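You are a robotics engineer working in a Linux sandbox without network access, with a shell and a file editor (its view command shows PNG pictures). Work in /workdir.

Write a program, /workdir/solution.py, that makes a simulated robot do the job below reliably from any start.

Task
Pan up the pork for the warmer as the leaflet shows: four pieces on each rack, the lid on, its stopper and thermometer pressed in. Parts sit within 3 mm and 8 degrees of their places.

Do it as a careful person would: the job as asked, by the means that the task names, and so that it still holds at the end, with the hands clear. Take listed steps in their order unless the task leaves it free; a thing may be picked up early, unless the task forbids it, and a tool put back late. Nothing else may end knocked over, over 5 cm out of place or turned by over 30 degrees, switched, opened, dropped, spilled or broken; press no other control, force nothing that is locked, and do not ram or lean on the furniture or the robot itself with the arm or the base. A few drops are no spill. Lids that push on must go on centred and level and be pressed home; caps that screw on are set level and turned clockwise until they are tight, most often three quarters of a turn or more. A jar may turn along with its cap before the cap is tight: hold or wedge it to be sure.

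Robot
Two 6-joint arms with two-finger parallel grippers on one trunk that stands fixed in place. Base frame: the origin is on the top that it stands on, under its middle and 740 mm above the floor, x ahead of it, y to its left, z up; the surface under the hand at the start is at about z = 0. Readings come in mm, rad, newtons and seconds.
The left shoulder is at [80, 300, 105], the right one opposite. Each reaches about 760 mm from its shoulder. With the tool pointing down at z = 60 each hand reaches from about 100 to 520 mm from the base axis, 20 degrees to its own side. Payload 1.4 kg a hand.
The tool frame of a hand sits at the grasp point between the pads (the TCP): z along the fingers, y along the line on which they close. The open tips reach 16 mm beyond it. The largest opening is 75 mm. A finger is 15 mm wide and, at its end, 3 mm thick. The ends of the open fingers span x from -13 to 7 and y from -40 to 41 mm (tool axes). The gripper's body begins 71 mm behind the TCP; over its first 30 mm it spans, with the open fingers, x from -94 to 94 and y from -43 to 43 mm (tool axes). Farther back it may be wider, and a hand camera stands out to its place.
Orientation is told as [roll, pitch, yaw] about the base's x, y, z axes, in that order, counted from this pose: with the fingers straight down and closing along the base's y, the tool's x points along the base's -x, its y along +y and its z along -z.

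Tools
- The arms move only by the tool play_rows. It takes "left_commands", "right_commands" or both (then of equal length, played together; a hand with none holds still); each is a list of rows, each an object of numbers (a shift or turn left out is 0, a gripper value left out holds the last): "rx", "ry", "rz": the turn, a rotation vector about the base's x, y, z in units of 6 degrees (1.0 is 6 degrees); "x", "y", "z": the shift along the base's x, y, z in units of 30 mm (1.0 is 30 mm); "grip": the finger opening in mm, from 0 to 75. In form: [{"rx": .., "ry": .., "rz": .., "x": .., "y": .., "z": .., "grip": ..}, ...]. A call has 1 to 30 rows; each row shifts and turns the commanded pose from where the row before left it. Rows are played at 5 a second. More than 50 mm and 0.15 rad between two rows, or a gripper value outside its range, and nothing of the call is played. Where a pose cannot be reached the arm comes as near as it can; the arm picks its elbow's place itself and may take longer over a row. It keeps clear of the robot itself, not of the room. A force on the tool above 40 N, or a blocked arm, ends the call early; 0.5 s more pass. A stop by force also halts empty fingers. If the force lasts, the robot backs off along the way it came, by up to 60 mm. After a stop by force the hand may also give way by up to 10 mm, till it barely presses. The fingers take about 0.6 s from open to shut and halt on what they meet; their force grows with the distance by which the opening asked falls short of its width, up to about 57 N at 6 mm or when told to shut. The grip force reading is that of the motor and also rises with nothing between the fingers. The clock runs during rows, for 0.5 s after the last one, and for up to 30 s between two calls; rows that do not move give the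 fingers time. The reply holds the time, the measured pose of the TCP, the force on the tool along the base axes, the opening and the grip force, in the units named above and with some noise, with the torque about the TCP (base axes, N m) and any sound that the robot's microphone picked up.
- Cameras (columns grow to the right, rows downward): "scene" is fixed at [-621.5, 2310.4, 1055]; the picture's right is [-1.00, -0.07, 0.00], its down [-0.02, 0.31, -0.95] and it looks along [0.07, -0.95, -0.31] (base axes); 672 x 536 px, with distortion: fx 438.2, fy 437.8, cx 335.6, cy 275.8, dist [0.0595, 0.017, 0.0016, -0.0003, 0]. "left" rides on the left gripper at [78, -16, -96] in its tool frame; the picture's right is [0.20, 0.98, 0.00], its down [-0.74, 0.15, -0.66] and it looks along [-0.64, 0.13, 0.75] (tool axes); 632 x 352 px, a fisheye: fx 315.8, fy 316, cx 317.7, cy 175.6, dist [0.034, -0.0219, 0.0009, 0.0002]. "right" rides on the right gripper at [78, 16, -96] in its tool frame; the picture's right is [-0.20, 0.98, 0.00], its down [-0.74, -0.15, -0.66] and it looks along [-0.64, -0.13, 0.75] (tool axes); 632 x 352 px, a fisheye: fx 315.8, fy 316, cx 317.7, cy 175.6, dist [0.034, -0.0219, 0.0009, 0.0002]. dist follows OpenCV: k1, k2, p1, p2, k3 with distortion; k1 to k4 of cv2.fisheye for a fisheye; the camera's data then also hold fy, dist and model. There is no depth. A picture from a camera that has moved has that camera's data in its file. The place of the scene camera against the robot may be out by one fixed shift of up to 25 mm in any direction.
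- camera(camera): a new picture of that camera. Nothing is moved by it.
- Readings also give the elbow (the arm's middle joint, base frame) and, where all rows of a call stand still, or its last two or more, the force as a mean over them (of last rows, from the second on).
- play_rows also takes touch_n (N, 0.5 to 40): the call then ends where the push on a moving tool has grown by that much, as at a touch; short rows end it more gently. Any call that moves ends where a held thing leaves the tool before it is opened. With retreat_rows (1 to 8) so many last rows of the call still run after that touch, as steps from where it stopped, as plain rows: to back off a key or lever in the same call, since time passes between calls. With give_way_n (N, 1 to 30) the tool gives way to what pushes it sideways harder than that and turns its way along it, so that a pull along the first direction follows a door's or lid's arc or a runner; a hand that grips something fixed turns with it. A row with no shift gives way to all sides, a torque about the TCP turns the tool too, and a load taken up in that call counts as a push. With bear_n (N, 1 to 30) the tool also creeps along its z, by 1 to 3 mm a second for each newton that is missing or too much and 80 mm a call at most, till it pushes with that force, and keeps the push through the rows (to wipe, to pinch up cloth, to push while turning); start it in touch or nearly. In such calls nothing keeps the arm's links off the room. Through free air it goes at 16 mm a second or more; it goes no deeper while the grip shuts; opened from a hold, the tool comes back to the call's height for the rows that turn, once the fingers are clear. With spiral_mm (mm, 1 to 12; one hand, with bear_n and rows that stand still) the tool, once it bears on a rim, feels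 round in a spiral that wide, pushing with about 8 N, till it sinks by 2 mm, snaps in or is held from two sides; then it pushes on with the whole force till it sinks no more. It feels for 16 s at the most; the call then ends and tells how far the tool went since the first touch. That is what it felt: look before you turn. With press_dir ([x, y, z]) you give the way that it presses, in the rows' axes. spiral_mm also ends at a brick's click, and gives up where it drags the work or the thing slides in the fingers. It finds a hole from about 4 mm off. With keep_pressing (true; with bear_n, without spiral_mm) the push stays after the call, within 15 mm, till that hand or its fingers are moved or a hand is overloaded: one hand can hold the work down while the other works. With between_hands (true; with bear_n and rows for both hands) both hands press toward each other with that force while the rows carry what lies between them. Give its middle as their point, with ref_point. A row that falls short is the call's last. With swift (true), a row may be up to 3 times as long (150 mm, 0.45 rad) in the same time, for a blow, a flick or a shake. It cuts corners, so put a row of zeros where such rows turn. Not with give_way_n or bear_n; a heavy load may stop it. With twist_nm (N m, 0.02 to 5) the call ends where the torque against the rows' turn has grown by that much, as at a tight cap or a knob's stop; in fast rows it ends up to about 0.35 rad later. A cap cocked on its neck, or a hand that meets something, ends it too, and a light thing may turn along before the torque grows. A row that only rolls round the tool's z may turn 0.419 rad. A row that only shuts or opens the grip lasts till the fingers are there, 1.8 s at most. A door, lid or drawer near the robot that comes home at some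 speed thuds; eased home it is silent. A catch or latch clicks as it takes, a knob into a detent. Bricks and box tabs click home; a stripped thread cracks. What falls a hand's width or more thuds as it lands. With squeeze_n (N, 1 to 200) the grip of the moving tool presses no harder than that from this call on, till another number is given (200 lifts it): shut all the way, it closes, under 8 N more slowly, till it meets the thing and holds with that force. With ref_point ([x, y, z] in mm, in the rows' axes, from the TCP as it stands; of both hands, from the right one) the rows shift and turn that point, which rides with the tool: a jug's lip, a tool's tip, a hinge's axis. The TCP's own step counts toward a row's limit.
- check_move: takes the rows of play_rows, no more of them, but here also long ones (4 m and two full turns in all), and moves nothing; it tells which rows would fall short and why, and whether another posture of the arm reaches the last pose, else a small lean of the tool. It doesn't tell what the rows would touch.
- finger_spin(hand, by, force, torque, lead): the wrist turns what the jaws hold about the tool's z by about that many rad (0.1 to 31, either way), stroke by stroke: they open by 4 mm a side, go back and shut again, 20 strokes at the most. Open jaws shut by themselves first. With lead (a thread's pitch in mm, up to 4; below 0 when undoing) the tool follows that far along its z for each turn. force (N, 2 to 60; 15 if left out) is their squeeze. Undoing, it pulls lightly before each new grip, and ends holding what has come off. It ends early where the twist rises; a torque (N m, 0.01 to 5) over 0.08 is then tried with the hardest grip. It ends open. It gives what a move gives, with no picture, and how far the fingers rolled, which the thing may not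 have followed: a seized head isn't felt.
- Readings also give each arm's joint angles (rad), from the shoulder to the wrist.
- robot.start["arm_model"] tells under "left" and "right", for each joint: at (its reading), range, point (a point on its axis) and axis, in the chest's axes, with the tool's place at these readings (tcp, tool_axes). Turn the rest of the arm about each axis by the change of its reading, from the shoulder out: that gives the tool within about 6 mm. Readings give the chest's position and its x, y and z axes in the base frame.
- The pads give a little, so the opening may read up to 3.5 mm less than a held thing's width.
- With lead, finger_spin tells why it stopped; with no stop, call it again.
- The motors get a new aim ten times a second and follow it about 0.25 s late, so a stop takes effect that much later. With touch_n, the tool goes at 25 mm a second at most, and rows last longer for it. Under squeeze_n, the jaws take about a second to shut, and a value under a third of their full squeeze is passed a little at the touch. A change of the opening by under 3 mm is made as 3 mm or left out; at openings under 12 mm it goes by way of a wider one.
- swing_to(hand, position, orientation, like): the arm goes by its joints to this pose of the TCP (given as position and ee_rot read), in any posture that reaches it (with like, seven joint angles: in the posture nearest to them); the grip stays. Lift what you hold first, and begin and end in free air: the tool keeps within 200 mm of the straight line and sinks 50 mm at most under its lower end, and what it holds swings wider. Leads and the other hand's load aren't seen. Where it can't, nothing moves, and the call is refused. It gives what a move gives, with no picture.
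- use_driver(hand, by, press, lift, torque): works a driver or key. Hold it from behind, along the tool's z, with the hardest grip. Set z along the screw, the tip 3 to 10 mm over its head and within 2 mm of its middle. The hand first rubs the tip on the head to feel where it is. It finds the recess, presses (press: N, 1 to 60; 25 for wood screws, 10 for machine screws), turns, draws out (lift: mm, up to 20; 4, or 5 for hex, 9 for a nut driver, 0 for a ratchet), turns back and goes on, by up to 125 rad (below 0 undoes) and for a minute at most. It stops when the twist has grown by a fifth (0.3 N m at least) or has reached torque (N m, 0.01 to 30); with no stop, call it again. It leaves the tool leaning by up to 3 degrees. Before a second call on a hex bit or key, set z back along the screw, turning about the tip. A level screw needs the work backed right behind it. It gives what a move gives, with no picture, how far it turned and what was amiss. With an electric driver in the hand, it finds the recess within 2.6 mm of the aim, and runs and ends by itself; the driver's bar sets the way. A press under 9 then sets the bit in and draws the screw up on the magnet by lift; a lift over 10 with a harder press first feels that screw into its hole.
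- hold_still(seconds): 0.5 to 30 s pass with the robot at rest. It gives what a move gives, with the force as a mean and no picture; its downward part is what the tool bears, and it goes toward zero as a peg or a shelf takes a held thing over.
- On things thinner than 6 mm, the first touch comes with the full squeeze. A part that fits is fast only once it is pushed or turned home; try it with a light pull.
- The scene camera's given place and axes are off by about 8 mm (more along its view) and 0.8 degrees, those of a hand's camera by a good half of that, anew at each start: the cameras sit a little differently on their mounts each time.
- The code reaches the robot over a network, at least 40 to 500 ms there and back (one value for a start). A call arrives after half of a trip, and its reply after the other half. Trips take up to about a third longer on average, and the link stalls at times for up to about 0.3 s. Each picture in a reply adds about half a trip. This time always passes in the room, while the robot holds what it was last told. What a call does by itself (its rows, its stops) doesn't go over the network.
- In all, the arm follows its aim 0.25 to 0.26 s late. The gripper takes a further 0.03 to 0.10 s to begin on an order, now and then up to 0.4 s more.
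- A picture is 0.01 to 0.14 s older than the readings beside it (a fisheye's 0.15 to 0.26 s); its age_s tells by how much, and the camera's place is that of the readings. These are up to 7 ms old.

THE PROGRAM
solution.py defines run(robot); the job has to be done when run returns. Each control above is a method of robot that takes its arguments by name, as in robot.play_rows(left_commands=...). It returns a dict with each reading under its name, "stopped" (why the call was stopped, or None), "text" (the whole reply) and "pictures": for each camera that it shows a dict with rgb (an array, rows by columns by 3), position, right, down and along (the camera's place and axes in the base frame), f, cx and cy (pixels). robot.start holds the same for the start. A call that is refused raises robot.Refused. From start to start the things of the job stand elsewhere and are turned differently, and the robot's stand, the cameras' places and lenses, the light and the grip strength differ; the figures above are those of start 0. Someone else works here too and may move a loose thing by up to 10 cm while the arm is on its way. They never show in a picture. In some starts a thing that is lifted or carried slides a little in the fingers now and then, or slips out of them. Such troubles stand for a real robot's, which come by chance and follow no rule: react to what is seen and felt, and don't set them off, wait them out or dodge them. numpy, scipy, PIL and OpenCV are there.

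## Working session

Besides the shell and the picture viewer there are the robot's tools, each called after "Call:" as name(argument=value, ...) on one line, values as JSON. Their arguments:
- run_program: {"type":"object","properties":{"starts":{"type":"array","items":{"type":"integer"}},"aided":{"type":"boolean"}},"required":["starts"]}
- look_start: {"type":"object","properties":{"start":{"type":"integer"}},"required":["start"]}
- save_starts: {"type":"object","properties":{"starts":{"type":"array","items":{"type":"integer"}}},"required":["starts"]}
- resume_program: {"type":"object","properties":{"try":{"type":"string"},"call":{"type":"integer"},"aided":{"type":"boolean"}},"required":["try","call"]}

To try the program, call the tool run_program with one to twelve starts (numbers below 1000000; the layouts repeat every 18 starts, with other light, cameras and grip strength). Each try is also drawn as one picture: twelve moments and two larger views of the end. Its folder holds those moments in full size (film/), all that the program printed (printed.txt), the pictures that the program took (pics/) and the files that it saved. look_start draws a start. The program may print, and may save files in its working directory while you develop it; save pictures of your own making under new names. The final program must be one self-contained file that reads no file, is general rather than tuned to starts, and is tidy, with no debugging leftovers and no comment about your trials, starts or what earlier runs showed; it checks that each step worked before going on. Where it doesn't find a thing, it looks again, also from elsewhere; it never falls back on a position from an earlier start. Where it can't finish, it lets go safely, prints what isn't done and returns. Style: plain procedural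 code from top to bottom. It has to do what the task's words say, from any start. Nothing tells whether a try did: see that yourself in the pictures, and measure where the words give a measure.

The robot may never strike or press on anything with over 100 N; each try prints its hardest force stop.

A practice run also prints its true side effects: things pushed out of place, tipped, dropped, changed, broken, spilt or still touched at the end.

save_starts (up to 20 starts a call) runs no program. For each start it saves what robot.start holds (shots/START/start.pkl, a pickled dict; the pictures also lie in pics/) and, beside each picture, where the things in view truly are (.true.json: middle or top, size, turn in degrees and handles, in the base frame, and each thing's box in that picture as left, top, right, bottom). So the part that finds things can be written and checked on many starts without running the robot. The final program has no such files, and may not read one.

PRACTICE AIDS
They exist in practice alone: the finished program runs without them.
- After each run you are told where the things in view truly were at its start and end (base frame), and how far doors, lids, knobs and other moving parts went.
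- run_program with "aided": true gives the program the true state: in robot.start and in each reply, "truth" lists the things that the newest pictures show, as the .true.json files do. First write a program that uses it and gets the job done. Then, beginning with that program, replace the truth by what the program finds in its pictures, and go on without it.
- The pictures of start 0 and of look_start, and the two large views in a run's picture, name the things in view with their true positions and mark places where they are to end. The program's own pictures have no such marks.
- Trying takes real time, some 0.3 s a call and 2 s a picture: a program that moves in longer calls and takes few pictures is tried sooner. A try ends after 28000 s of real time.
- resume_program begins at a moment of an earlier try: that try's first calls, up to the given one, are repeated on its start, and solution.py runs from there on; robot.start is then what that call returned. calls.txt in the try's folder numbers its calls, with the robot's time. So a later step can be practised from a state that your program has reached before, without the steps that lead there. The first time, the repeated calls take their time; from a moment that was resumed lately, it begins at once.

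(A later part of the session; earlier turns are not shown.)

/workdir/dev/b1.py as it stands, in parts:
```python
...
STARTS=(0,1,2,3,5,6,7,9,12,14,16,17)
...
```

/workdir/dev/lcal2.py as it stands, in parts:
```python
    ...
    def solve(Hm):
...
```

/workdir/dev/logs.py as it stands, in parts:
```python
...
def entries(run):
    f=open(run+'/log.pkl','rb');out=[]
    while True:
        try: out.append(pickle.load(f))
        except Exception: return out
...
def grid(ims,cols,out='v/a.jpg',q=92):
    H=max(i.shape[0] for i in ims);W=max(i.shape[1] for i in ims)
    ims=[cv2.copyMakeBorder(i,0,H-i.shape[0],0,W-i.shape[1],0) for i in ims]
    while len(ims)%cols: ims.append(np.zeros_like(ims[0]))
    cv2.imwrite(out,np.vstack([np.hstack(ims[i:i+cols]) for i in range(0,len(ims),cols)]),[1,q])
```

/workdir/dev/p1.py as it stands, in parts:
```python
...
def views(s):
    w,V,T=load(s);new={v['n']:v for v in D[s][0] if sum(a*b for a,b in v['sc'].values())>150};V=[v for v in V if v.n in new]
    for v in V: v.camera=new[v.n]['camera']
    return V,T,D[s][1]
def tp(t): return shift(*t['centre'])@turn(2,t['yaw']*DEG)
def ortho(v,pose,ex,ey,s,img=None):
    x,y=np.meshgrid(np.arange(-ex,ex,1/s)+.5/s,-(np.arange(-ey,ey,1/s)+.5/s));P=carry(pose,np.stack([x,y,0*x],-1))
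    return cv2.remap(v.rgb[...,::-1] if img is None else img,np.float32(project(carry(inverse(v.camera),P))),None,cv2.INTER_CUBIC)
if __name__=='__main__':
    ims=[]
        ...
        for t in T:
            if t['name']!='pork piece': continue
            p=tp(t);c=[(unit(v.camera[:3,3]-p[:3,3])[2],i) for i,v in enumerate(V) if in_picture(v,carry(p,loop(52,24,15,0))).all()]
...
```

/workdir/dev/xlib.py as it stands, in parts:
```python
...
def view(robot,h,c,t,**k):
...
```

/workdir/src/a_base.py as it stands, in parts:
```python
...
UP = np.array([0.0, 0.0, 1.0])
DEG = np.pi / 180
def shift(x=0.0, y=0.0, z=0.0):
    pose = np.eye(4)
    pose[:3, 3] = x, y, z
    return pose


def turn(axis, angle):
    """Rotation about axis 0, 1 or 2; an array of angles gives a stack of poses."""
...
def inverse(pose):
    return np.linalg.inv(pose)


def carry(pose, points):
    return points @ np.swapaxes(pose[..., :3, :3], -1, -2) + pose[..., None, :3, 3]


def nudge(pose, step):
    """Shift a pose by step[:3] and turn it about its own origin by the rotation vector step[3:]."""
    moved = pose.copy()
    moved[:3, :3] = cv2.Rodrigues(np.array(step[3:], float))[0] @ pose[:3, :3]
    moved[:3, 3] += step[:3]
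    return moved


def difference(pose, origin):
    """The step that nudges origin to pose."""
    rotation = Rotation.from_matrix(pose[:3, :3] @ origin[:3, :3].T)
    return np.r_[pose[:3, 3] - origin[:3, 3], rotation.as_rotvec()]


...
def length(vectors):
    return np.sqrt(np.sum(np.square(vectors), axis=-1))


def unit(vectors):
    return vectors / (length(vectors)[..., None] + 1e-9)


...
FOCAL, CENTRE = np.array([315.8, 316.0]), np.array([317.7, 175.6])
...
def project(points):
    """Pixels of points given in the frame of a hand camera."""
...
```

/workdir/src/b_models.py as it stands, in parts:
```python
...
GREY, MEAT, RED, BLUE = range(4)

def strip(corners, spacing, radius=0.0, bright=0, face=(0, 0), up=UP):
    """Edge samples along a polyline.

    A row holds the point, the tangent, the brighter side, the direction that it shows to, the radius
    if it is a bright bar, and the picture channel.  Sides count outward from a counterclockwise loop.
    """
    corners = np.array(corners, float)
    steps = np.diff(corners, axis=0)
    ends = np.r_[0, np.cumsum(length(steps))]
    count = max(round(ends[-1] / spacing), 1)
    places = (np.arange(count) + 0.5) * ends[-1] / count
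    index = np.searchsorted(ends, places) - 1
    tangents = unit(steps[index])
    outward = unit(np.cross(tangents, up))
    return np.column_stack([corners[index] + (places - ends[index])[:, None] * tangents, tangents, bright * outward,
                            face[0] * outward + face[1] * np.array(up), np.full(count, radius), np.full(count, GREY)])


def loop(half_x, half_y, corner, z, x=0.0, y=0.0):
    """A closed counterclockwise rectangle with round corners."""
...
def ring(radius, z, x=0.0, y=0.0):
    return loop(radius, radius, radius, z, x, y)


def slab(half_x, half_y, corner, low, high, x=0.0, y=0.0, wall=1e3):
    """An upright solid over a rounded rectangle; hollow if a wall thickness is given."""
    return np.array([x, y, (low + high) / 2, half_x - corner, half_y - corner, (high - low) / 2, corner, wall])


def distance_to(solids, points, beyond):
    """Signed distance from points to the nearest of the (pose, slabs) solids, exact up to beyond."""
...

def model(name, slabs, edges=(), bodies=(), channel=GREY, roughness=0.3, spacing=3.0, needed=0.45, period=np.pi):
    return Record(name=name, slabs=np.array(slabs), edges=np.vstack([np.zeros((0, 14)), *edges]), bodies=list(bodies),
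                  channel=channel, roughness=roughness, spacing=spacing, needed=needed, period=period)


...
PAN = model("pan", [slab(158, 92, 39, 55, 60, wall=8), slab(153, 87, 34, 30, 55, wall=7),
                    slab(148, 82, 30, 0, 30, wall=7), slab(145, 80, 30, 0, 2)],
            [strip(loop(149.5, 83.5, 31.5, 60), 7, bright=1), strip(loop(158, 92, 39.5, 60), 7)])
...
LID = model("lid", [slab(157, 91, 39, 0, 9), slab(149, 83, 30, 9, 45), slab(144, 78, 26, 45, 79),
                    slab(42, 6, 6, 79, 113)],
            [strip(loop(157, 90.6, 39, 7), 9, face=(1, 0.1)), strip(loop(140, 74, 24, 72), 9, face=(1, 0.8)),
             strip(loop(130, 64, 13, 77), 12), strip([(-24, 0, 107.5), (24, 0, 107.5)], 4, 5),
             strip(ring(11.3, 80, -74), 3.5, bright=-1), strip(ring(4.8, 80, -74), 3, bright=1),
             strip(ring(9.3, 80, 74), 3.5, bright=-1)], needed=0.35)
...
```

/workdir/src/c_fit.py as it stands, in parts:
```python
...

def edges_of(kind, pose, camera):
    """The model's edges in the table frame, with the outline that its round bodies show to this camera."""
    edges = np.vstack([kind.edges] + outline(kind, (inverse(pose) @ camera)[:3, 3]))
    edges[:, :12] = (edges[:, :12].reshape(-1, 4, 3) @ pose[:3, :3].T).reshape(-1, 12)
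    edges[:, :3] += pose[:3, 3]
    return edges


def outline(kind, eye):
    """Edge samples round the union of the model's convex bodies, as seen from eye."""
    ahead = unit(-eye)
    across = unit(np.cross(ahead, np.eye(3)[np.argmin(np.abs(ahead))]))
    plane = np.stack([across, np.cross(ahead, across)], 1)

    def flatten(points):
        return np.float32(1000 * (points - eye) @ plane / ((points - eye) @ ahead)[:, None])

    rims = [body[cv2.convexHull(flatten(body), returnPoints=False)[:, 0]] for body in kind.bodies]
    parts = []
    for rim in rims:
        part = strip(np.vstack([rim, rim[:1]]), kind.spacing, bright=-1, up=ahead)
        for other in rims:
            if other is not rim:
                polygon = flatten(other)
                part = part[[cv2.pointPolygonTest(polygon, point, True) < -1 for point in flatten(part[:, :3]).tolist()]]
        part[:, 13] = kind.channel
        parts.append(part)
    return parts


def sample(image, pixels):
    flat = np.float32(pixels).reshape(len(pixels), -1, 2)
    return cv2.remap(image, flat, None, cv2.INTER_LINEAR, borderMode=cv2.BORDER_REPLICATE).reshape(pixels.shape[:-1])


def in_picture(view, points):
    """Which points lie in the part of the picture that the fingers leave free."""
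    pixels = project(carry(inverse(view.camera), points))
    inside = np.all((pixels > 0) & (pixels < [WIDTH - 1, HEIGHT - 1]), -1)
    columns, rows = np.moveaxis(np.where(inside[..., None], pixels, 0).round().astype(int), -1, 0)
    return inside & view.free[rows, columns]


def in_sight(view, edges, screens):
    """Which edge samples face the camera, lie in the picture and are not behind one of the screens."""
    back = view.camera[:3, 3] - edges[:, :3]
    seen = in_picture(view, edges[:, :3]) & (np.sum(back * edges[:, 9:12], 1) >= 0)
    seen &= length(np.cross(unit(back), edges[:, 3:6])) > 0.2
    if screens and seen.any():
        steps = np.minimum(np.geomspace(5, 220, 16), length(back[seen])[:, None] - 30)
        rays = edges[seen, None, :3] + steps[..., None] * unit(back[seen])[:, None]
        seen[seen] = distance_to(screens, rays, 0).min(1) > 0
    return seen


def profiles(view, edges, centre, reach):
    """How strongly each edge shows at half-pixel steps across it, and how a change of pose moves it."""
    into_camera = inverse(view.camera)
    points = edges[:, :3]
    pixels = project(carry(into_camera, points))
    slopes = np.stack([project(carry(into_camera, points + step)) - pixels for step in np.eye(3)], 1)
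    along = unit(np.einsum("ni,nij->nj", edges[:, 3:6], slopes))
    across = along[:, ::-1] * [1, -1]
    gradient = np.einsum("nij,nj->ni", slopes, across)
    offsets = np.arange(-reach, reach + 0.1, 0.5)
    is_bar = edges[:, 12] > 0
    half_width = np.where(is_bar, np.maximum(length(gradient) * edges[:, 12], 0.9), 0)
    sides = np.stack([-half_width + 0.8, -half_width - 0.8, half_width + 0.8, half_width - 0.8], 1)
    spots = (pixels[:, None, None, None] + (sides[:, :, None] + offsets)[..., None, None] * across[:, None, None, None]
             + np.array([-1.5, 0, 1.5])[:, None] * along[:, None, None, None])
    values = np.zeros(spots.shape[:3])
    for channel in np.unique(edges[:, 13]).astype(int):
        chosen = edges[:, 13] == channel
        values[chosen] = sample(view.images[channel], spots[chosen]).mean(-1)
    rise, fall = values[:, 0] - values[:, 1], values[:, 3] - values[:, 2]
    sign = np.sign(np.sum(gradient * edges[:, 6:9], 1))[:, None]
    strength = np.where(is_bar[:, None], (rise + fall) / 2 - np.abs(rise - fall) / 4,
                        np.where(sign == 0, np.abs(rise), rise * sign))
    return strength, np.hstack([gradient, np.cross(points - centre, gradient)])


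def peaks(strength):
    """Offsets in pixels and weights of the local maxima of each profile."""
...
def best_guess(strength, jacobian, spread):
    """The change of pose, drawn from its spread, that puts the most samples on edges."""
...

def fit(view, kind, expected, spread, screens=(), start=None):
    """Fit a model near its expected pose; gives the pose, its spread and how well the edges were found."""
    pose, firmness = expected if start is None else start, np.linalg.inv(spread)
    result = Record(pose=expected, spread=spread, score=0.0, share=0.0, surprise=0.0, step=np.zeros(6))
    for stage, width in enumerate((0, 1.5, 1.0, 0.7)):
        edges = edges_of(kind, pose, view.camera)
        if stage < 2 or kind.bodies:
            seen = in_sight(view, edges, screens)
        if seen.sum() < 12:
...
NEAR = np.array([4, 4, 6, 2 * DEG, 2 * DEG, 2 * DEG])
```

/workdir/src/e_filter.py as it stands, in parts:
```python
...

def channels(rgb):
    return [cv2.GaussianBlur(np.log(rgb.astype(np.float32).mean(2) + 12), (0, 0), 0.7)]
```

```bash
cd /workdir; python3 - <<'E'
import re
s=open('src/c_fit.py').read()
a=s.index('def outline');b=s.index('def sample')
s=s[:a]+'''def outline(kind, eye):
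    """Edge samples round the union of the model's convex bodies, as seen from eye."""
    ahead = unit(-eye)
    across = unit(np.cross(ahead, np.eye(3)[np.argmin(np.abs(ahead))]))
    plane = np.stack([across, np.cross(ahead, across)], 1)
    rims = []
    for body in kind.bodies:
        depths = (body - eye) @ ahead / length(eye)
        flat = np.float32((body - eye) @ plane / depths[:, None])
        order = cv2.convexHull(flat, returnPoints=False)[:, 0]
        order = np.r_[order, order[0]]
        rims.append((flat[order], depths[order]))
    parts = []
    for flat, depths in rims:
        part = strip(flat @ plane.T, kind.spacing, bright=-1, up=ahead, channel=kind.channel)
        ends = np.r_[0, np.cumsum(length(np.diff(flat, axis=0)))]
        depth = np.interp((np.arange(len(part)) + 0.5) * ends[-1] / len(part), ends, depths)
        clear = np.ones(len(part), bool)
        for other, _ in rims:
            if other is not flat:
                clear &= [cv2.pointPolygonTest(other, point, True) < -0.3 for point in (part[:, :3] @ plane).tolist()]
        part[:, :3] = eye + (part[:, :3] - eye) * depth[:, None]
        parts.append(part[clear])
    return parts


'''+s[b:]
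open('src/c_fit.py','w').write(s)
s=open('src/b_models.py').read()
s=s.replace("face=(0, 0), up=UP):","face=(0, 0), up=UP, channel=GREY):").replace("np.full(count, GREY)])","np.full(count, channel)])")
open('src/b_models.py','w').write(s)
s=open('src/e_filter.py').read()
s=s[:s.index('def channels')]+'''def channels(rgb):
    """Log brightness, and three cuts of a redness that is blind to grey, to brass and to the colour cast."""
    logs = np.log(cv2.GaussianBlur(np.float32(rgb), (0, 0), 0.7) + 12)
    redness = logs @ np.float32([1, -1.6, 0.6])
    redness -= np.median(redness[np.abs(redness - np.percentile(redness[::5], 30)) < 0.1])
    return [logs.mean(2), 1.5 * np.clip(redness, 0.02, 0.28), 0.6 * np.maximum(redness, 0), np.maximum(-2 * redness, 0)]
'''
open('src/e_filter.py','w').write(s)
E
cat > dev/p3.py <<'E'
from p1 import *
from scipy.optimize import least_squares
def body(G,tap=0):
    P=np.vstack([loop(a,b,min(r,b),z) for a,b,r,z in zip(G[0:5],G[5:10],G[10:15],(G[15],-12,0,12,G[16]))]);P[:,1]*=1-tap*G[17]*P[:,0]/50;P[:,2]=(P[:,2]+20)*(1-tap*G[18]*P[:,0]/50)-20;return P
G0=np.r_[40,47,50,46,36,10,19,21,17,7,9,17,19,15,7,-19.5,19,0,0.]
if __name__=='__main__':
  G=G0.copy();obs=[]
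  for s in STARTS:
    V,T,P=views(s)
    for v in V: v.images=channels(v.rgb)
    big=[(P[k.name],k.slabs) for k in (PAN,LID)];pk=[t for t in T if t['name']=='pork piece']
    kind=Record(edges=np.zeros((0,14)),bodies=[body(G)],channel=MEAT,spacing=3.)
    for t in pk:
        if t['tilt']>2: continue
        p=tp(t);others=[(tp(u),slab(54,26,20,-23,23)[None]) for u in pk if u is not t]
        for v in V:
            d=length(v.camera[:3,3]-p[:3,3])
            if d>480: continue
            E=edges_of(kind,p,v.camera);m=in_sight(v,E,big)
            ray=unit(E[:,:3]-v.camera[:3,3]);m&=distance_to(others,E[:,None,:3]+np.linspace(-120,120,25)[:,None]*ray[:,None],0).min(1)>0
            if m.sum()<10: continue
            E=E[m];st,J=profiles(v,E,p[:3,3],np.ceil(7*316/d));off,wt=peaks(st);i=st[:,1:-1].argmax(1);o=off[np.arange(len(E)),i];ok=st.max(1)>.08
            n=unit(J[:,:3])*-np.sign(np.sum(J[:,:3]*E[:,6:9],1))[:,None];h=np.sum(n*(E[:,:3]-p[:3,3]),1)+o*np.sum(n*J[:,:3],1)/length(J[:,:3])**2
            obs.append(np.c_[n@p[:3,:3],h,np.full(len(h),d)][ok])
  O=np.vstack(obs);print(O.shape);np.save('/tmp/pork.npy',O)
  for tap in(0,1):
    f=lambda G:np.r_[(O[::3,:3]@body(G,tap).T).max(1)-O[::3,3],(G-G0)*.3]
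    r=least_squares(f,G0,loss='soft_l1');e=f(r.x);print(r.x.round(2).tolist(),e.std(),np.median(np.abs(e)))
    e=(O[:,:3]@body(r.x,tap).T).max(1)-O[:,3]
    for lo,hi in((0,220),(220,300),(300,400),(400,500)): m=(O[:,4]>lo)&(O[:,4]<hi);print(lo,m.sum(),e[m].mean(),e[m].std())
  az=np.degrees(np.arctan2(O[:,1],O[:,0]));el=np.degrees(np.arcsin(O[:,2]))
  for e0 in(-50,-25,0,25,50,70):
    print(e0,[(f'{e[m].mean():.1f}/{e[m].std():.1f}' if m.sum()>5 else '-') for a0 in range(-180,180,30) for m in[(np.abs(el-e0)<12)&(np.abs((az-a0+180)%360-180)<12)]])
E
python3 dev/p3.py
```

```text
(19447, 5)
[45.16, 50.52, 50.42, 43.92, 33.31, 19.6, 17.83, 20.48, 17.5, 10.48, 19.6, 19.69, 20.52, 17.51, 10.4, -15.28, 18.65, 0.0, 0.0] 2.050827639685894 1.313614989806407
0 0 nan nan
220 499 0.30967565932532504 2.420589188378133
300 2650 0.09134726195107246 2.0978844700773718
400 16298 0.06914674726192611 2.035282164926601
[46.87, 50.1, 50.51, 44.11, 36.46, 18.05, 18.96, 19.22, 16.38, 10.24, 17.09, 18.96, 19.07, 15.23, 11.07, -15.84, 18.04, 0.11, 0.02] 1.9452302890354887 1.2515915305566967
0 0 nan nan
220 499 0.26155591337569506 2.230749156266382
300 2650 0.09380810143435872 2.009003885229313
400 16298 0.05194487669860814 1.925803979371479
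-50 ['-0.2/1.7', '-0.5/1.3', '0.2/2.4', '0.8/2.1', '0.5/1.5', '0.3/1.5', '-0.2/0.7', '0.0/1.1', '0.1/1.3', '-0.2/2.4', '0.6/2.4', '0.7/1.7']
-25 ['0.0/1.7', '-0.2/1.5', '0.1/1.8', '0.6/2.1', '1.0/1.9', '0.8/1.8', '-0.3/1.3', '-0.3/2.1', '-0.7/1.7', '-0.4/1.5', '1.0/1.4', '0.6/2.2']
0 ['0.5/1.8', '0.3/2.1', '0.5/1.7', '0.4/2.0', '0.4/1.7', '0.0/1.8', '-0.9/1.5', '-1.4/2.5', '-0.3/1.9', '-0.2/1.7', '0.5/1.7', '0.4/2.1']
25 ['0.3/2.2', '-0.8/2.4', '0.1/1.9', '0.1/1.8', '0.2/1.8', '0.4/1.8', '-0.0/2.0', '-0.2/1.9', '0.2/1.6', '-0.1/1.8', '-0.8/1.8', '-0.4/2.3']
50 ['0.5/3.4', '1.2/3.1', '1.4/2.2', '0.1/2.1', '0.0/2.1', '-0.2/1.4', '-0.7/2.3', '0.5/1.9', '0.7/1.4', '0.1/1.8', '-0.2/1.6', '0.9/2.8']
70 ['-', '-', '-', '-0.2/1.0', '0.1/0.5', '-0.6/0.7', '-', '-', '0.0/1.1', '0.8/1.1', '-', '-']/workdir/dev/p3.py:30: RuntimeWarning: Mean of empty slice.
  for lo,hi in((0,220),(220,300),(300,400),(400,500)): m=(O[:,4]>lo)&(O[:,4]<hi);print(lo,m.sum(),e[m].mean(),e[m].std())
numpy/_core/_methods.py:144: RuntimeWarning: invalid value encountered in scalar divide
  ret = ret.dtype.type(ret / rcount)
numpy/_core/_methods.py:222: RuntimeWarning: Degrees of freedom <= 0 for slice
  ret = _var(a, axis=axis, dtype=dtype, out=out, ddof=ddof,
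numpy/_core/_methods.py:180: RuntimeWarning: invalid value encountered in divide
  arrmean = um.true_divide(arrmean, div, out=arrmean,
numpy/_core/_methods.py:214: RuntimeWarning: invalid value encountered in scalar divide
  ret = ret.dtype.type(ret / rcount)
```

```bash
cd /workdir; python3 - <<'E'
import sys; sys.path.insert(0,'dev')
from lib import *
def crop(f,c,r,sc):
    im=cv2.imread(f);return (255*(cv2.resize(cv2.getRectSubPix(im,(2*r,2*r),c),(470,470),interpolation=cv2.INTER_CUBIC)/255)**.7).astype(np.uint8)
R='runs/005_start4/pics/%s_right.png'
ims=[crop(R%'314',(330,88),45,0),crop(R%'330',(420,70),45,0),crop(R%'295',(365,237),25,0),crop(R%'279',(382,258),25,0),
crop(R%'314',(381,245),22,0),crop(R%'320',(430,102),30,0),crop(R%'279',(428,123),18,0),crop(R%'298',(88,101),18,0),
crop(R%'320',(550,90),90,0),crop(R%'330',(190,60),70,0),crop(R%'279',(365,130),70,0),crop(R%'333',(90,55),90,0)]
grid(ims,4)
E
```

```text
(no output)
```

View /workdir/v/a.jpg

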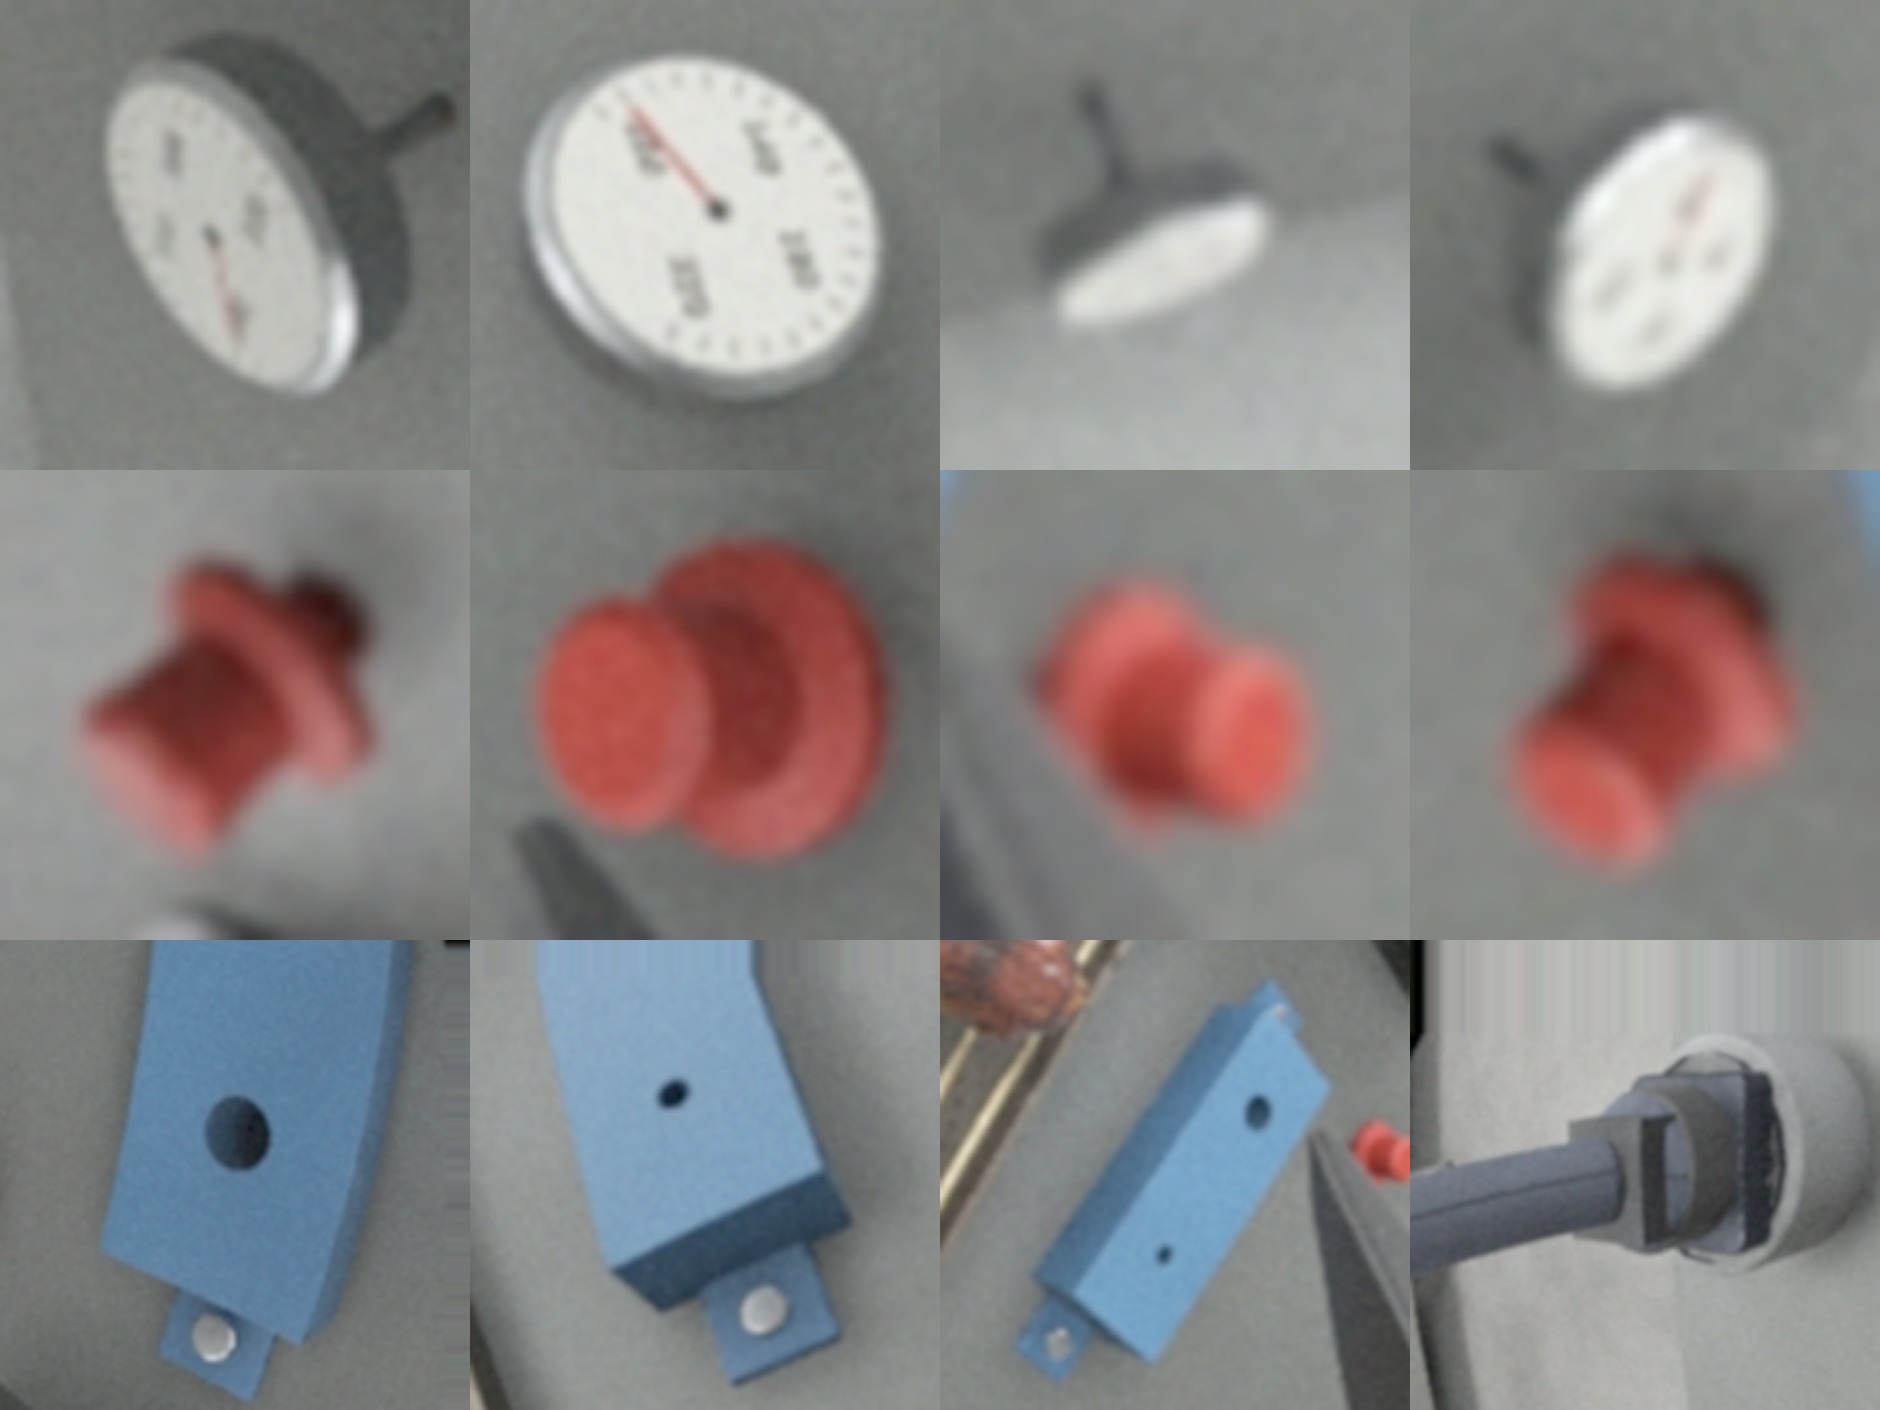

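```bash
cd /workdir; cat > dev/p4.py <<'E'
from p1 import *
def mosaic(V,pose,ex,ey,s,step=50):
    x,y=np.meshgrid(np.arange(-ex,ex,1/s)+.5/s,-(np.arange(-ey,ey,1/s)+.5/s));P=carry(pose,np.stack([x,y,0*x],-1));acc=0;W=1e-12
    for v in V:
        w=in_picture(v,P)*(unit(v.camera[:3,3]-P)@pose[:3,2]).clip(0)**6;acc=acc+w[...,None]*ortho(v,pose,ex,ey,s)/np.percentile(v.rgb,70);W=W+w
    im=(255*np.clip(acc/W[...,None]*.6,0,1)**.8).astype(np.uint8)
    for x in range(-(ex//step)*step,ex,step):
        for y in range(-(ey//step)*step,ey,step): cv2.circle(im,(int((x+ex)*s),int((ey-y)*s)),2 if x or y else 4,(0,255,255),-1)
    return im
if __name__=='__main__':
    ims=[]
    for s in(1,9):
        V,T,P=views(s);ims.append(mosaic(V,shift(350,50,0)@turn(2,-np.pi/2),950,500,.5,100))
    for s in(1,9):
        V,T,P=views(s);t=[t for t in T if t['name']=='leaflet'][0];ims.append(mosaic(V,tp(t)@turn(0,64*DEG),317,190,1.5))
    for z in(0,30):
        ims.append(np.hstack([mosaic(V,P['grate']@shift(-30,195,z),95,60,2.5,20) for s in (2,12) for V,T,P in [views(s)]]))
    grid(ims,2)
E
python3 dev/p4.py
```

```text
(no output)
```

View /workdir/v/a.jpg

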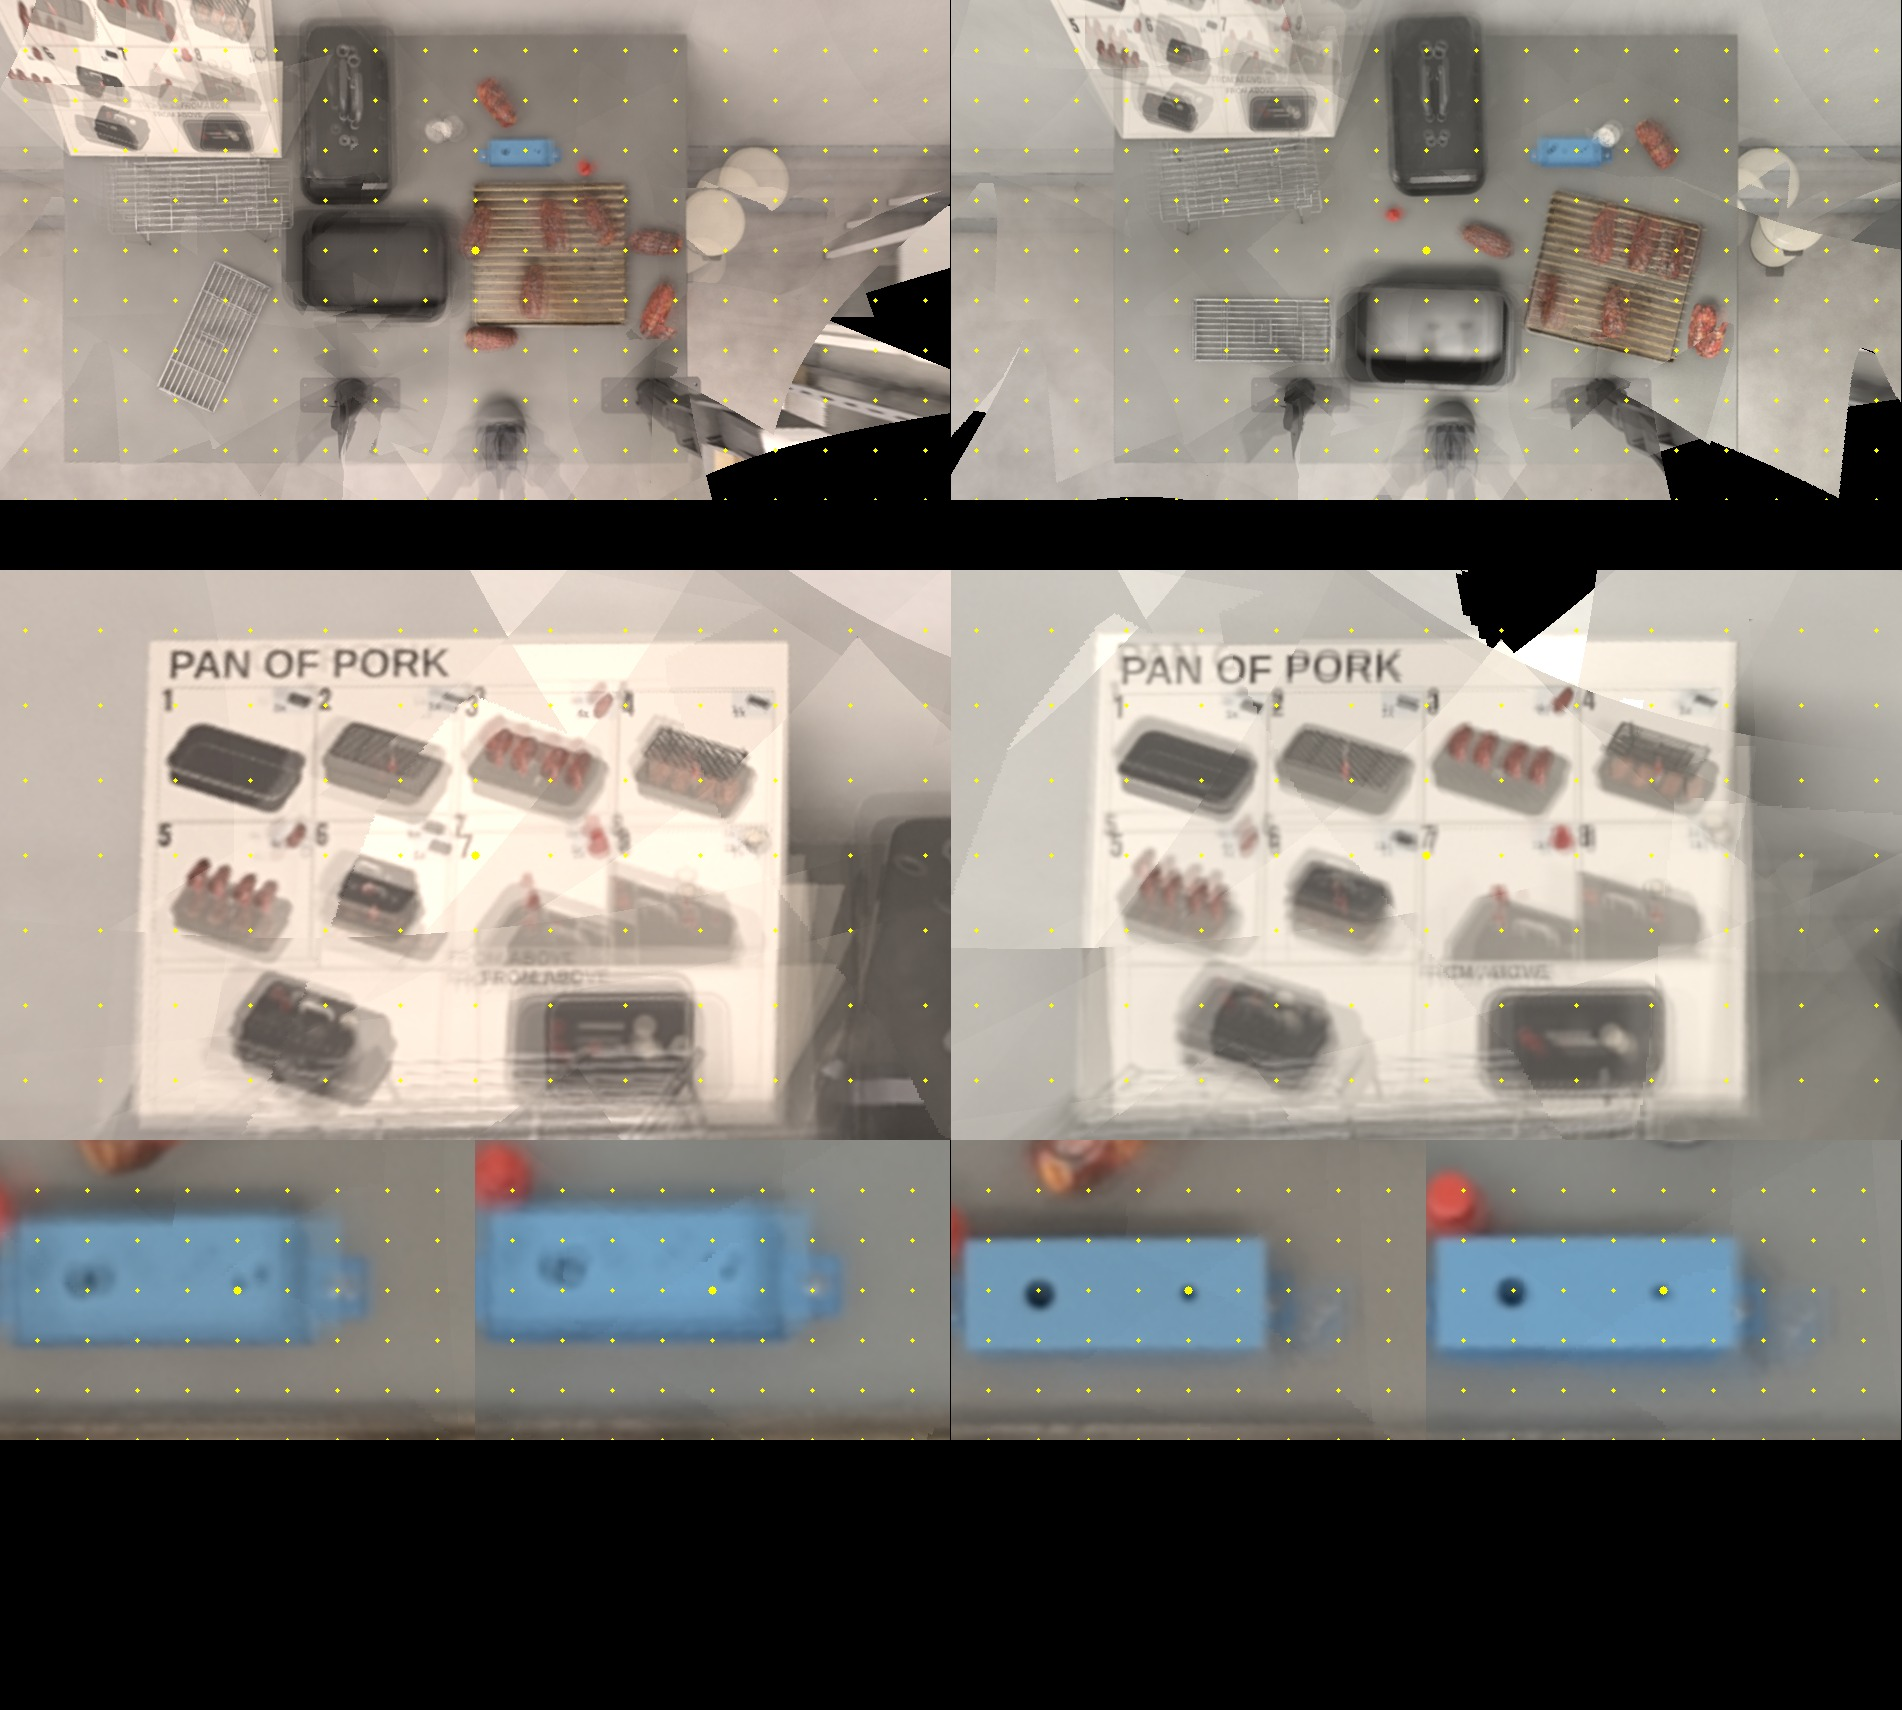

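```bash
cd /workdir; python3 - <<'E'
s=open('src/b_models.py').read()
s=s[:s.index('def model(')]+'''def model(name, slabs, edges=(), bodies=(), **options):
    """A kind of thing; its origin lies on the surface that it stands on.

    slabs fill its volume, edges are its visible lines, and bodies are convex parts known by their outline.
    """
    traits = dict(channel=GREY, roughness=0.3, spacing=3.0, needed=0.45, period=np.pi, opaque=True, mass=0.02)
    return Record(name=name, slabs=np.array(slabs), edges=np.vstack([np.zeros((0, 14)), *edges]), bodies=list(bodies),
                  **{**traits, **options})


def rack_model(name, deck, half_width):
    """Wires along x at the height deck, raised cross bars, a tab in the middle and four legs."""
    bars = (-133.6, -73.5, 73.5, 133.6)
    edges = [strip([(-128, y, deck), (128, y, deck)], 20, 1.2) for y in np.linspace(-60, 60, 11)]
    edges += [strip([(x, -56, deck + 6.9), (x, 56, deck + 6.9)], 4, 1.5) for x in bars]
    edges += [strip([(0, -22, deck + 32.3), (0, 22, deck + 32.3)], 4, 2)]
    slabs = [slab(136, 62, 0, deck - 2, deck + 1.5), slab(2, 25, 0, deck, deck + 33)]
    slabs += [slab(1.5, 62, 0, deck, deck + 8.5, x) for x in bars]
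    slabs += [slab(2, 2, 0, 0, deck, x, y) for x in (-116, 116) for y in (2 - half_width, half_width - 2)]
    return model(name, slabs, edges, opaque=False, mass=0.15)


def lathe(*profile):
    """Corners of a round convex body from (radius, z) pairs."""
    return np.vstack([ring(radius, z) for radius, z in profile])


LOW_DECK, TALL_DECK, GRATE_TOP = 7.9, 60.4, 18.0
GROMMET_X, GROMMET_Z = 73.3, 79.0
PAN = model("pan", [slab(158, 92, 39, 55, 60, wall=9), slab(153, 87, 34, 30, 55, wall=5),
                    slab(150, 84, 31, 0, 30, wall=5), slab(145, 80, 30, 0, 2)],
            [strip(loop(148.8, 82.9, 31, 60), 7, bright=1), strip(loop(157.6, 91.8, 39.6, 59.2), 7)], needed=0.4)
LOW_RACK = rack_model("low rack", LOW_DECK, 62.5)
TALL_RACK = rack_model("tall rack", TALL_DECK, 76)
LID = model("lid", [slab(157, 91, 39, 0, 9), slab(149, 83, 30, 9, 45), slab(143, 77, 26, 45, 78),
                    slab(42, 6, 6, 78, 113)],
            [strip(loop(156.3, 90.2, 38.3, 5.7), 8, face=(1, 0.1)), strip(loop(139.5, 73.6, 23, 70.7), 9, face=(1, 0.8)),
             strip([(-24, 0, 107.3), (24, 0, 107.3)], 3, 5), strip(ring(11.4, GROMMET_Z, -GROMMET_X), 3, bright=-1),
             strip(ring(4.2, GROMMET_Z, -GROMMET_X), 3, bright=1), strip(ring(9.3, GROMMET_Z, GROMMET_X), 3, bright=-1)],
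            needed=0.4, mass=0.4)
GRATE = model("grate", [slab(152, 140, 4, 0, GRATE_TOP)],
              [strip([(-146, y, 17), (146, y, 17)], 20, 1.5) for y in np.linspace(-126.4, 126.4, 15)]
              + [strip(loop(151, 137.4, 4, 11.4), 8)], needed=0.35, opaque=False)
PORK = model("pork", [slab(50, 21.5, 20, 0, 28), slab(44, 16, 15, 28, 40)],
             bodies=[np.vstack([loop(x, y, y, z) for x, y, z in
                                ((46, 17, 2.5), (50.3, 19.5, 10), (50.4, 20.5, 20), (44, 17.5, 32), (33, 10.5, 38.6))])],
             channel=MEAT, roughness=1.3, spacing=4.0, needed=0.4, mass=0.1)
STOPPER = model("stopper", [slab(5, 5, 5, 0, 10), slab(13, 13, 13, 10, 14), slab(8.5, 8.5, 8.5, 14, 29)],
                bodies=[lathe((5, 0), (5.5, 10)), lathe((13, 10), (13, 13.5)), lathe((7.5, 13.5), (8.5, 28.5))],
                channel=RED, spacing=1.5, period=0.0)
THERMOMETER = model("thermometer", [slab(2, 2, 2, 0, 25), slab(21, 21, 21, 25, 38.5)],
                    [strip(ring(19.5, 38.3), 2, bright=-1)], needed=0.55, period=0.0)
HOLDER = model("holder", [slab(60, 22, 0, 0, 30), slab(81, 11, 0, 0, 5)],
               bodies=[np.vstack([loop(60, 22, 0, 0), loop(60, 22, 0, 30)])], channel=BLUE, roughness=0.6)
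LEAFLET = model("leaflet", [slab(212, 96 - z / 4, 0, z, z + 45, y=z / 4) for z in range(0, 265, 45)],
                [strip([(-210, -94, 3), (210, -94, 3), (210, 42, 265), (-210, 42, 265), (-210, -94, 3)], 12,
                       bright=-1, up=(0, -0.89, 0.46))], roughness=2.0, needed=0.35, period=2 * np.pi)
'''
open('src/b_models.py','w').write(s)

s=open('src/c_fit.py').read()
a=s.index('def in_sight');b=s.index('def profiles')
s=s[:a]+'''def in_sight(view, edges, screens=(), backdrops=()):
    """Which edge samples face the camera, lie in the picture, are behind no screen and before no backdrop."""
    back = view.camera[:3, 3] - edges[:, :3]
    seen = in_picture(view, edges[:, :3]) & (np.sum(back * edges[:, 9:12], 1) >= 0)
    seen &= length(np.cross(unit(back), edges[:, 3:6])) > 0.2
    for solids, steps in ((screens, np.geomspace(4, 260, 24)), (backdrops, -np.arange(5, 200, 12))):
        if len(solids) and seen.any():
            steps = np.minimum(steps, length(back[seen])[:, None] - 30)
            rays = edges[seen, None, :3] + steps[..., None] * unit(back[seen])[:, None]
            seen[seen] = distance_to(solids, rays, 1).min(1) > 1
    return seen


'''+s[b:]
a=s.index('def fit(')
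s=s[:a]+'''def fit(view, kind, expected, spread, hidden_by=(), start=None):
    """Fit a model near its expected pose, or near start; gives the pose, its spread and how well it matched.

    score is the part of the visible edges that was found beyond chance, share the part that was visible.
    """
    pose, firmness = expected if start is None else start, np.linalg.inv(spread)
    for stage, width in enumerate((0, 1.5, 1.0, 0.7)):
        edges = edges_of(kind, pose, view.camera)
        if stage < 2 or kind.bodies:
            seen = in_sight(view, edges, *hidden_by)
        if seen.sum() < 12:
            return Record(pose=expected, score=0.0, share=0.0, surprise=0.0)
        edges = edges[seen]
        if stage == 0:
            jacobian = profiles(view, edges, pose[:3, 3], 0)[1]
            near = spread if start is None else np.linalg.inv(firmness + np.diag(NEAR ** -2.0))
            reach = np.ceil(min(3 * np.percentile(np.sqrt(np.sum(jacobian @ near * jacobian, 1)), 80), 30))
            if reach > 3:
                pose = nudge(pose, best_guess(*profiles(view, edges, pose[:3, 3], reach), near))
            continue
        slack = np.hypot(1, kind.roughness * FOCAL[0] / np.median(length(edges[:, :3] - view.camera[:3, 3])))
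        width *= slack
        reach = np.ceil(5 * width)
        strength, jacobian = profiles(view, edges, pose[:3, 3], reach)
        offsets, weights = peaks(strength)
        so_far, step = difference(pose, expected), np.zeros(6)
        for _ in range(4):
            belief = weights * np.exp(-0.5 * ((offsets - (jacobian @ step)[:, None]) / width) ** 2)
            total = belief.sum(1)
            trust = total / (total + 0.15) / slack ** 2
            target = np.sum(belief * offsets, 1) / (total + 1e-9)
            information = firmness + jacobian.T @ (jacobian * trust[:, None])
            step = np.linalg.solve(information, jacobian.T @ (trust * target) - firmness @ so_far)
        pose = nudge(pose, step)
    chance = min(weights.sum(1).mean() * 1.25 * width / (reach - 0.5), 0.8)
    step = difference(pose, expected)
    return Record(pose=pose, spread=np.linalg.inv(information), step=step, surprise=step @ firmness @ step,
                  score=(belief.max(1).mean() - chance) / (1 - chance), share=seen.mean(), edges=edges, found=belief.max(1))
'''
s=s.replace('def edges_of','''NEAR = np.array([5, 5, 7, 2 * DEG, 2 * DEG, 3 * DEG])


def edges_of''')
open('src/c_fit.py','w').write(s)
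E
cat > src/d_search.py <<'E'
# ------------------------------------------------------------------ searching a picture

CELL, MARGIN = 6.0, 40
DIRECTIONS = np.arange(12) * np.pi / 12


def ground(centre, radius, z, cell):
    """A level square grid of points, indexed by x and then by y."""
    steps = np.arange(-radius, radius, cell) + cell / 2
    x, y = np.meshgrid(centre[0] + steps, centre[1] + steps, indexing="ij")
    return np.stack([x, y, np.full_like(x, z)], -1)


def edge_maps(view, channel, centre, radius, z):
    """Per direction and per cell of a level plane: how clearly a step up, a step down, a bar or any step shows."""
    points = ground(centre, radius, z, CELL / 2)
    seen = in_picture(view, points) & (length(points - view.camera[:3, 3]) < 750)
    flat = sample(view.images[channel], project(carry(inverse(view.camera), points)))
    dx, dy, dxx, dyy, dxy = (cv2.Sobel(flat, -1, in_y, in_x, scale=0.25)
                             for in_x, in_y in ((1, 0), (0, 1), (2, 0), (0, 2), (1, 1)))
    slope, twist = np.hypot(dx, dy) + 1e-6, np.hypot(dxx - dyy, 2 * dxy) + 1e-6
    step_size = np.tanh(slope / 0.15) * seen
    bar_size = np.tanh(np.maximum(twist - dxx - dyy, 0) / 0.4) * seen
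    maps = []
    for angle in np.float32(DIRECTIONS):
        cosine = (dx * np.cos(angle) + dy * np.sin(angle)) / slope
        double = ((dyy - dxx) * np.cos(2 * angle) - 2 * dxy * np.sin(2 * angle)) / twist
        layers = [size * np.maximum(1 - (1 - agreement) / fade, 0) for size, agreement, fade in
                  ((step_size, cosine, 0.1), (step_size, -cosine, 0.1), (bar_size, double, 0.4))]
        maps.append([cv2.dilate(layer, np.ones((4, 4)))[1::2, 1::2] for layer in layers])
    maps = np.array(maps)
    maps = np.concatenate([maps, maps[:, :2].max(1, keepdims=True)], 1)
    return np.int8(100 * (maps - 0.6 * maps.mean(0)))


def search(view, kind, rest, centre, radius, count, cache):
    """The turns and level shifts of the pose rest, within radius of centre, that best explain a picture."""
    size = 2 * round(radius / CELL)
    edges = edges_of(kind, rest, shift(z=2000))
    edges = edges[::max(len(edges) // 110, 1)]
    if kind.bodies:
        edges[:, 2] = edges[:, 2].mean()
    levels = [(kind.channel, z) for z in np.round(edges[:, 2] / 16 + 0.01) * 16]
    for channel, z in set(levels) - set(cache):
        cache[channel, z] = edge_maps(view, channel, centre, (size / 2 + MARGIN) * CELL, z)
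    normals = np.cross(edges[:, 3:6], UP)
    polarity = np.sign(np.sum(normals * edges[:, 6:9], 1))
    yaws = np.arange(0, (kind.period if rest[2, 2] > 0.99 else 2 * np.pi) + 0.01, 4 * DEG)
    scores = np.zeros((len(yaws), size, size), np.int16)
    for score, yaw in zip(scores, yaws):
        cells = np.rint(carry(turn(2, yaw), edges[:, :3])[:, :2] / CELL).astype(int) + MARGIN
        facing = np.rint((np.arctan2(normals[:, 1], normals[:, 0]) + yaw + np.pi * (polarity < 0)) * 12 / np.pi) % 24
        layers = np.where(edges[:, 12] > 0, 2, np.where(polarity == 0, 3, facing // 12))
        for (i, j), level, direction, layer in zip(cells.tolist(), levels, (facing % 12).astype(int), layers.astype(int)):
            score += cache[level][direction, layer, i:i + size, j:j + size]
    best, best_yaw, poses = scores.max(0), yaws[scores.argmax(0)], []
    while len(poses) < count and best.max() > 15 * len(edges):
        i, j = np.unravel_index(best.argmax(), best.shape)
        x, y = centre[:2] + (np.array([i, j]) - size / 2 + 0.5) * CELL
        poses.append(shift(x, y) @ turn(2, best_yaw[i, j]) @ rest)
        best[max(i - 4, 0):i + 5, max(j - 4, 0):j + 5] = 0
    return poses


E
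cat > /tmp/t.py <<'E'
import sys; sys.path.insert(0,'/workdir/dev')
from p1 import *
for s in STARTS:
    V,T,P=views(s);t=[t for t in T if t['name']=='vent stopper'][0];a=[];b=[]
    for v in V:
        r=channels(v.rgb)[2]/.6
        if in_picture(v,np.array([t['centre']]))[0]: a.append(sample(r,project(carry(inverse(v.camera),np.array([t['centre']]))))[0])
        b.append(np.percentile(r[r>.2],[50,90,99]) if (r>.2).sum()>3000 else None)
    print(s,np.array(a),np.max([x for x in b if x is not None],0))
# truth changes
for s in STARTS:
    seen={}
    for n,name,a,d in entries(f'runs/006_start{s}'):
        for t in d.get('truth',[]):
            seen.setdefault(t['name'],set()).add(tuple(t['centre']))
    print(s,{k:v for k,v in seen.items() if len(v)>(8 if 'pork' in k else 1)})
E
python3 /tmp/t.py
```

```text
0 [0.9  0.9  0.43 1.04 1.05 0.86 1.01 1.06] [0.34 0.5  0.96]
1 [0.89 0.94 1.   0.88 1.03 0.9  1.06 1.02] [0.34 0.52 0.91]
2 [0.9  0.93 0.89 1.03 0.97 1.   0.93 0.89 0.91] [0.34 0.49 0.92]
3 [1.06 1.07 0.89 1.05 1.02 0.95 0.99 0.91 1.04 0.87] [0.32 0.51 0.99]
5 [0.92 0.9  0.98 0.92 1.05 1.11 0.93 1.03 1.06] [0.34 0.55 0.98]
6 [1.09 1.12 0.87 0.85 1.07 1.02 1.02 0.86 0.92 1.02] [0.34 0.51 0.91]
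7 [1.08 1.11 0.91 0.81 1.01 1.   0.98 0.88 0.8  1.06] [0.34 0.51 0.95]
9 [1.1  1.08 0.87 0.89 1.07 1.04 0.85 0.86 0.86 1.04 0.84] [0.36 0.52 1.02]
12 [1.07 0.9  0.86 1.07 0.96 0.98 0.95 0.83 0.98] [0.35 0.5  0.93]
14 [1.02 1.05 0.9  0.89 1.03 0.99 1.03 0.92 0.85 1.04] [0.34 0.52 0.93]
16 [1.11 0.87 0.85 1.11 1.08 0.9  0.94 1.06] [0.36 0.5  0.95]
17 [0.85 0.91 1.02 0.99 1.02 0.99 1.05] [0.36 0.55 0.94]
0 {}
1 {}
2 {}
3 {}
5 {}
6 {}
7 {}
9 {}
12 {}
14 {}
16 {}
17 {}
```

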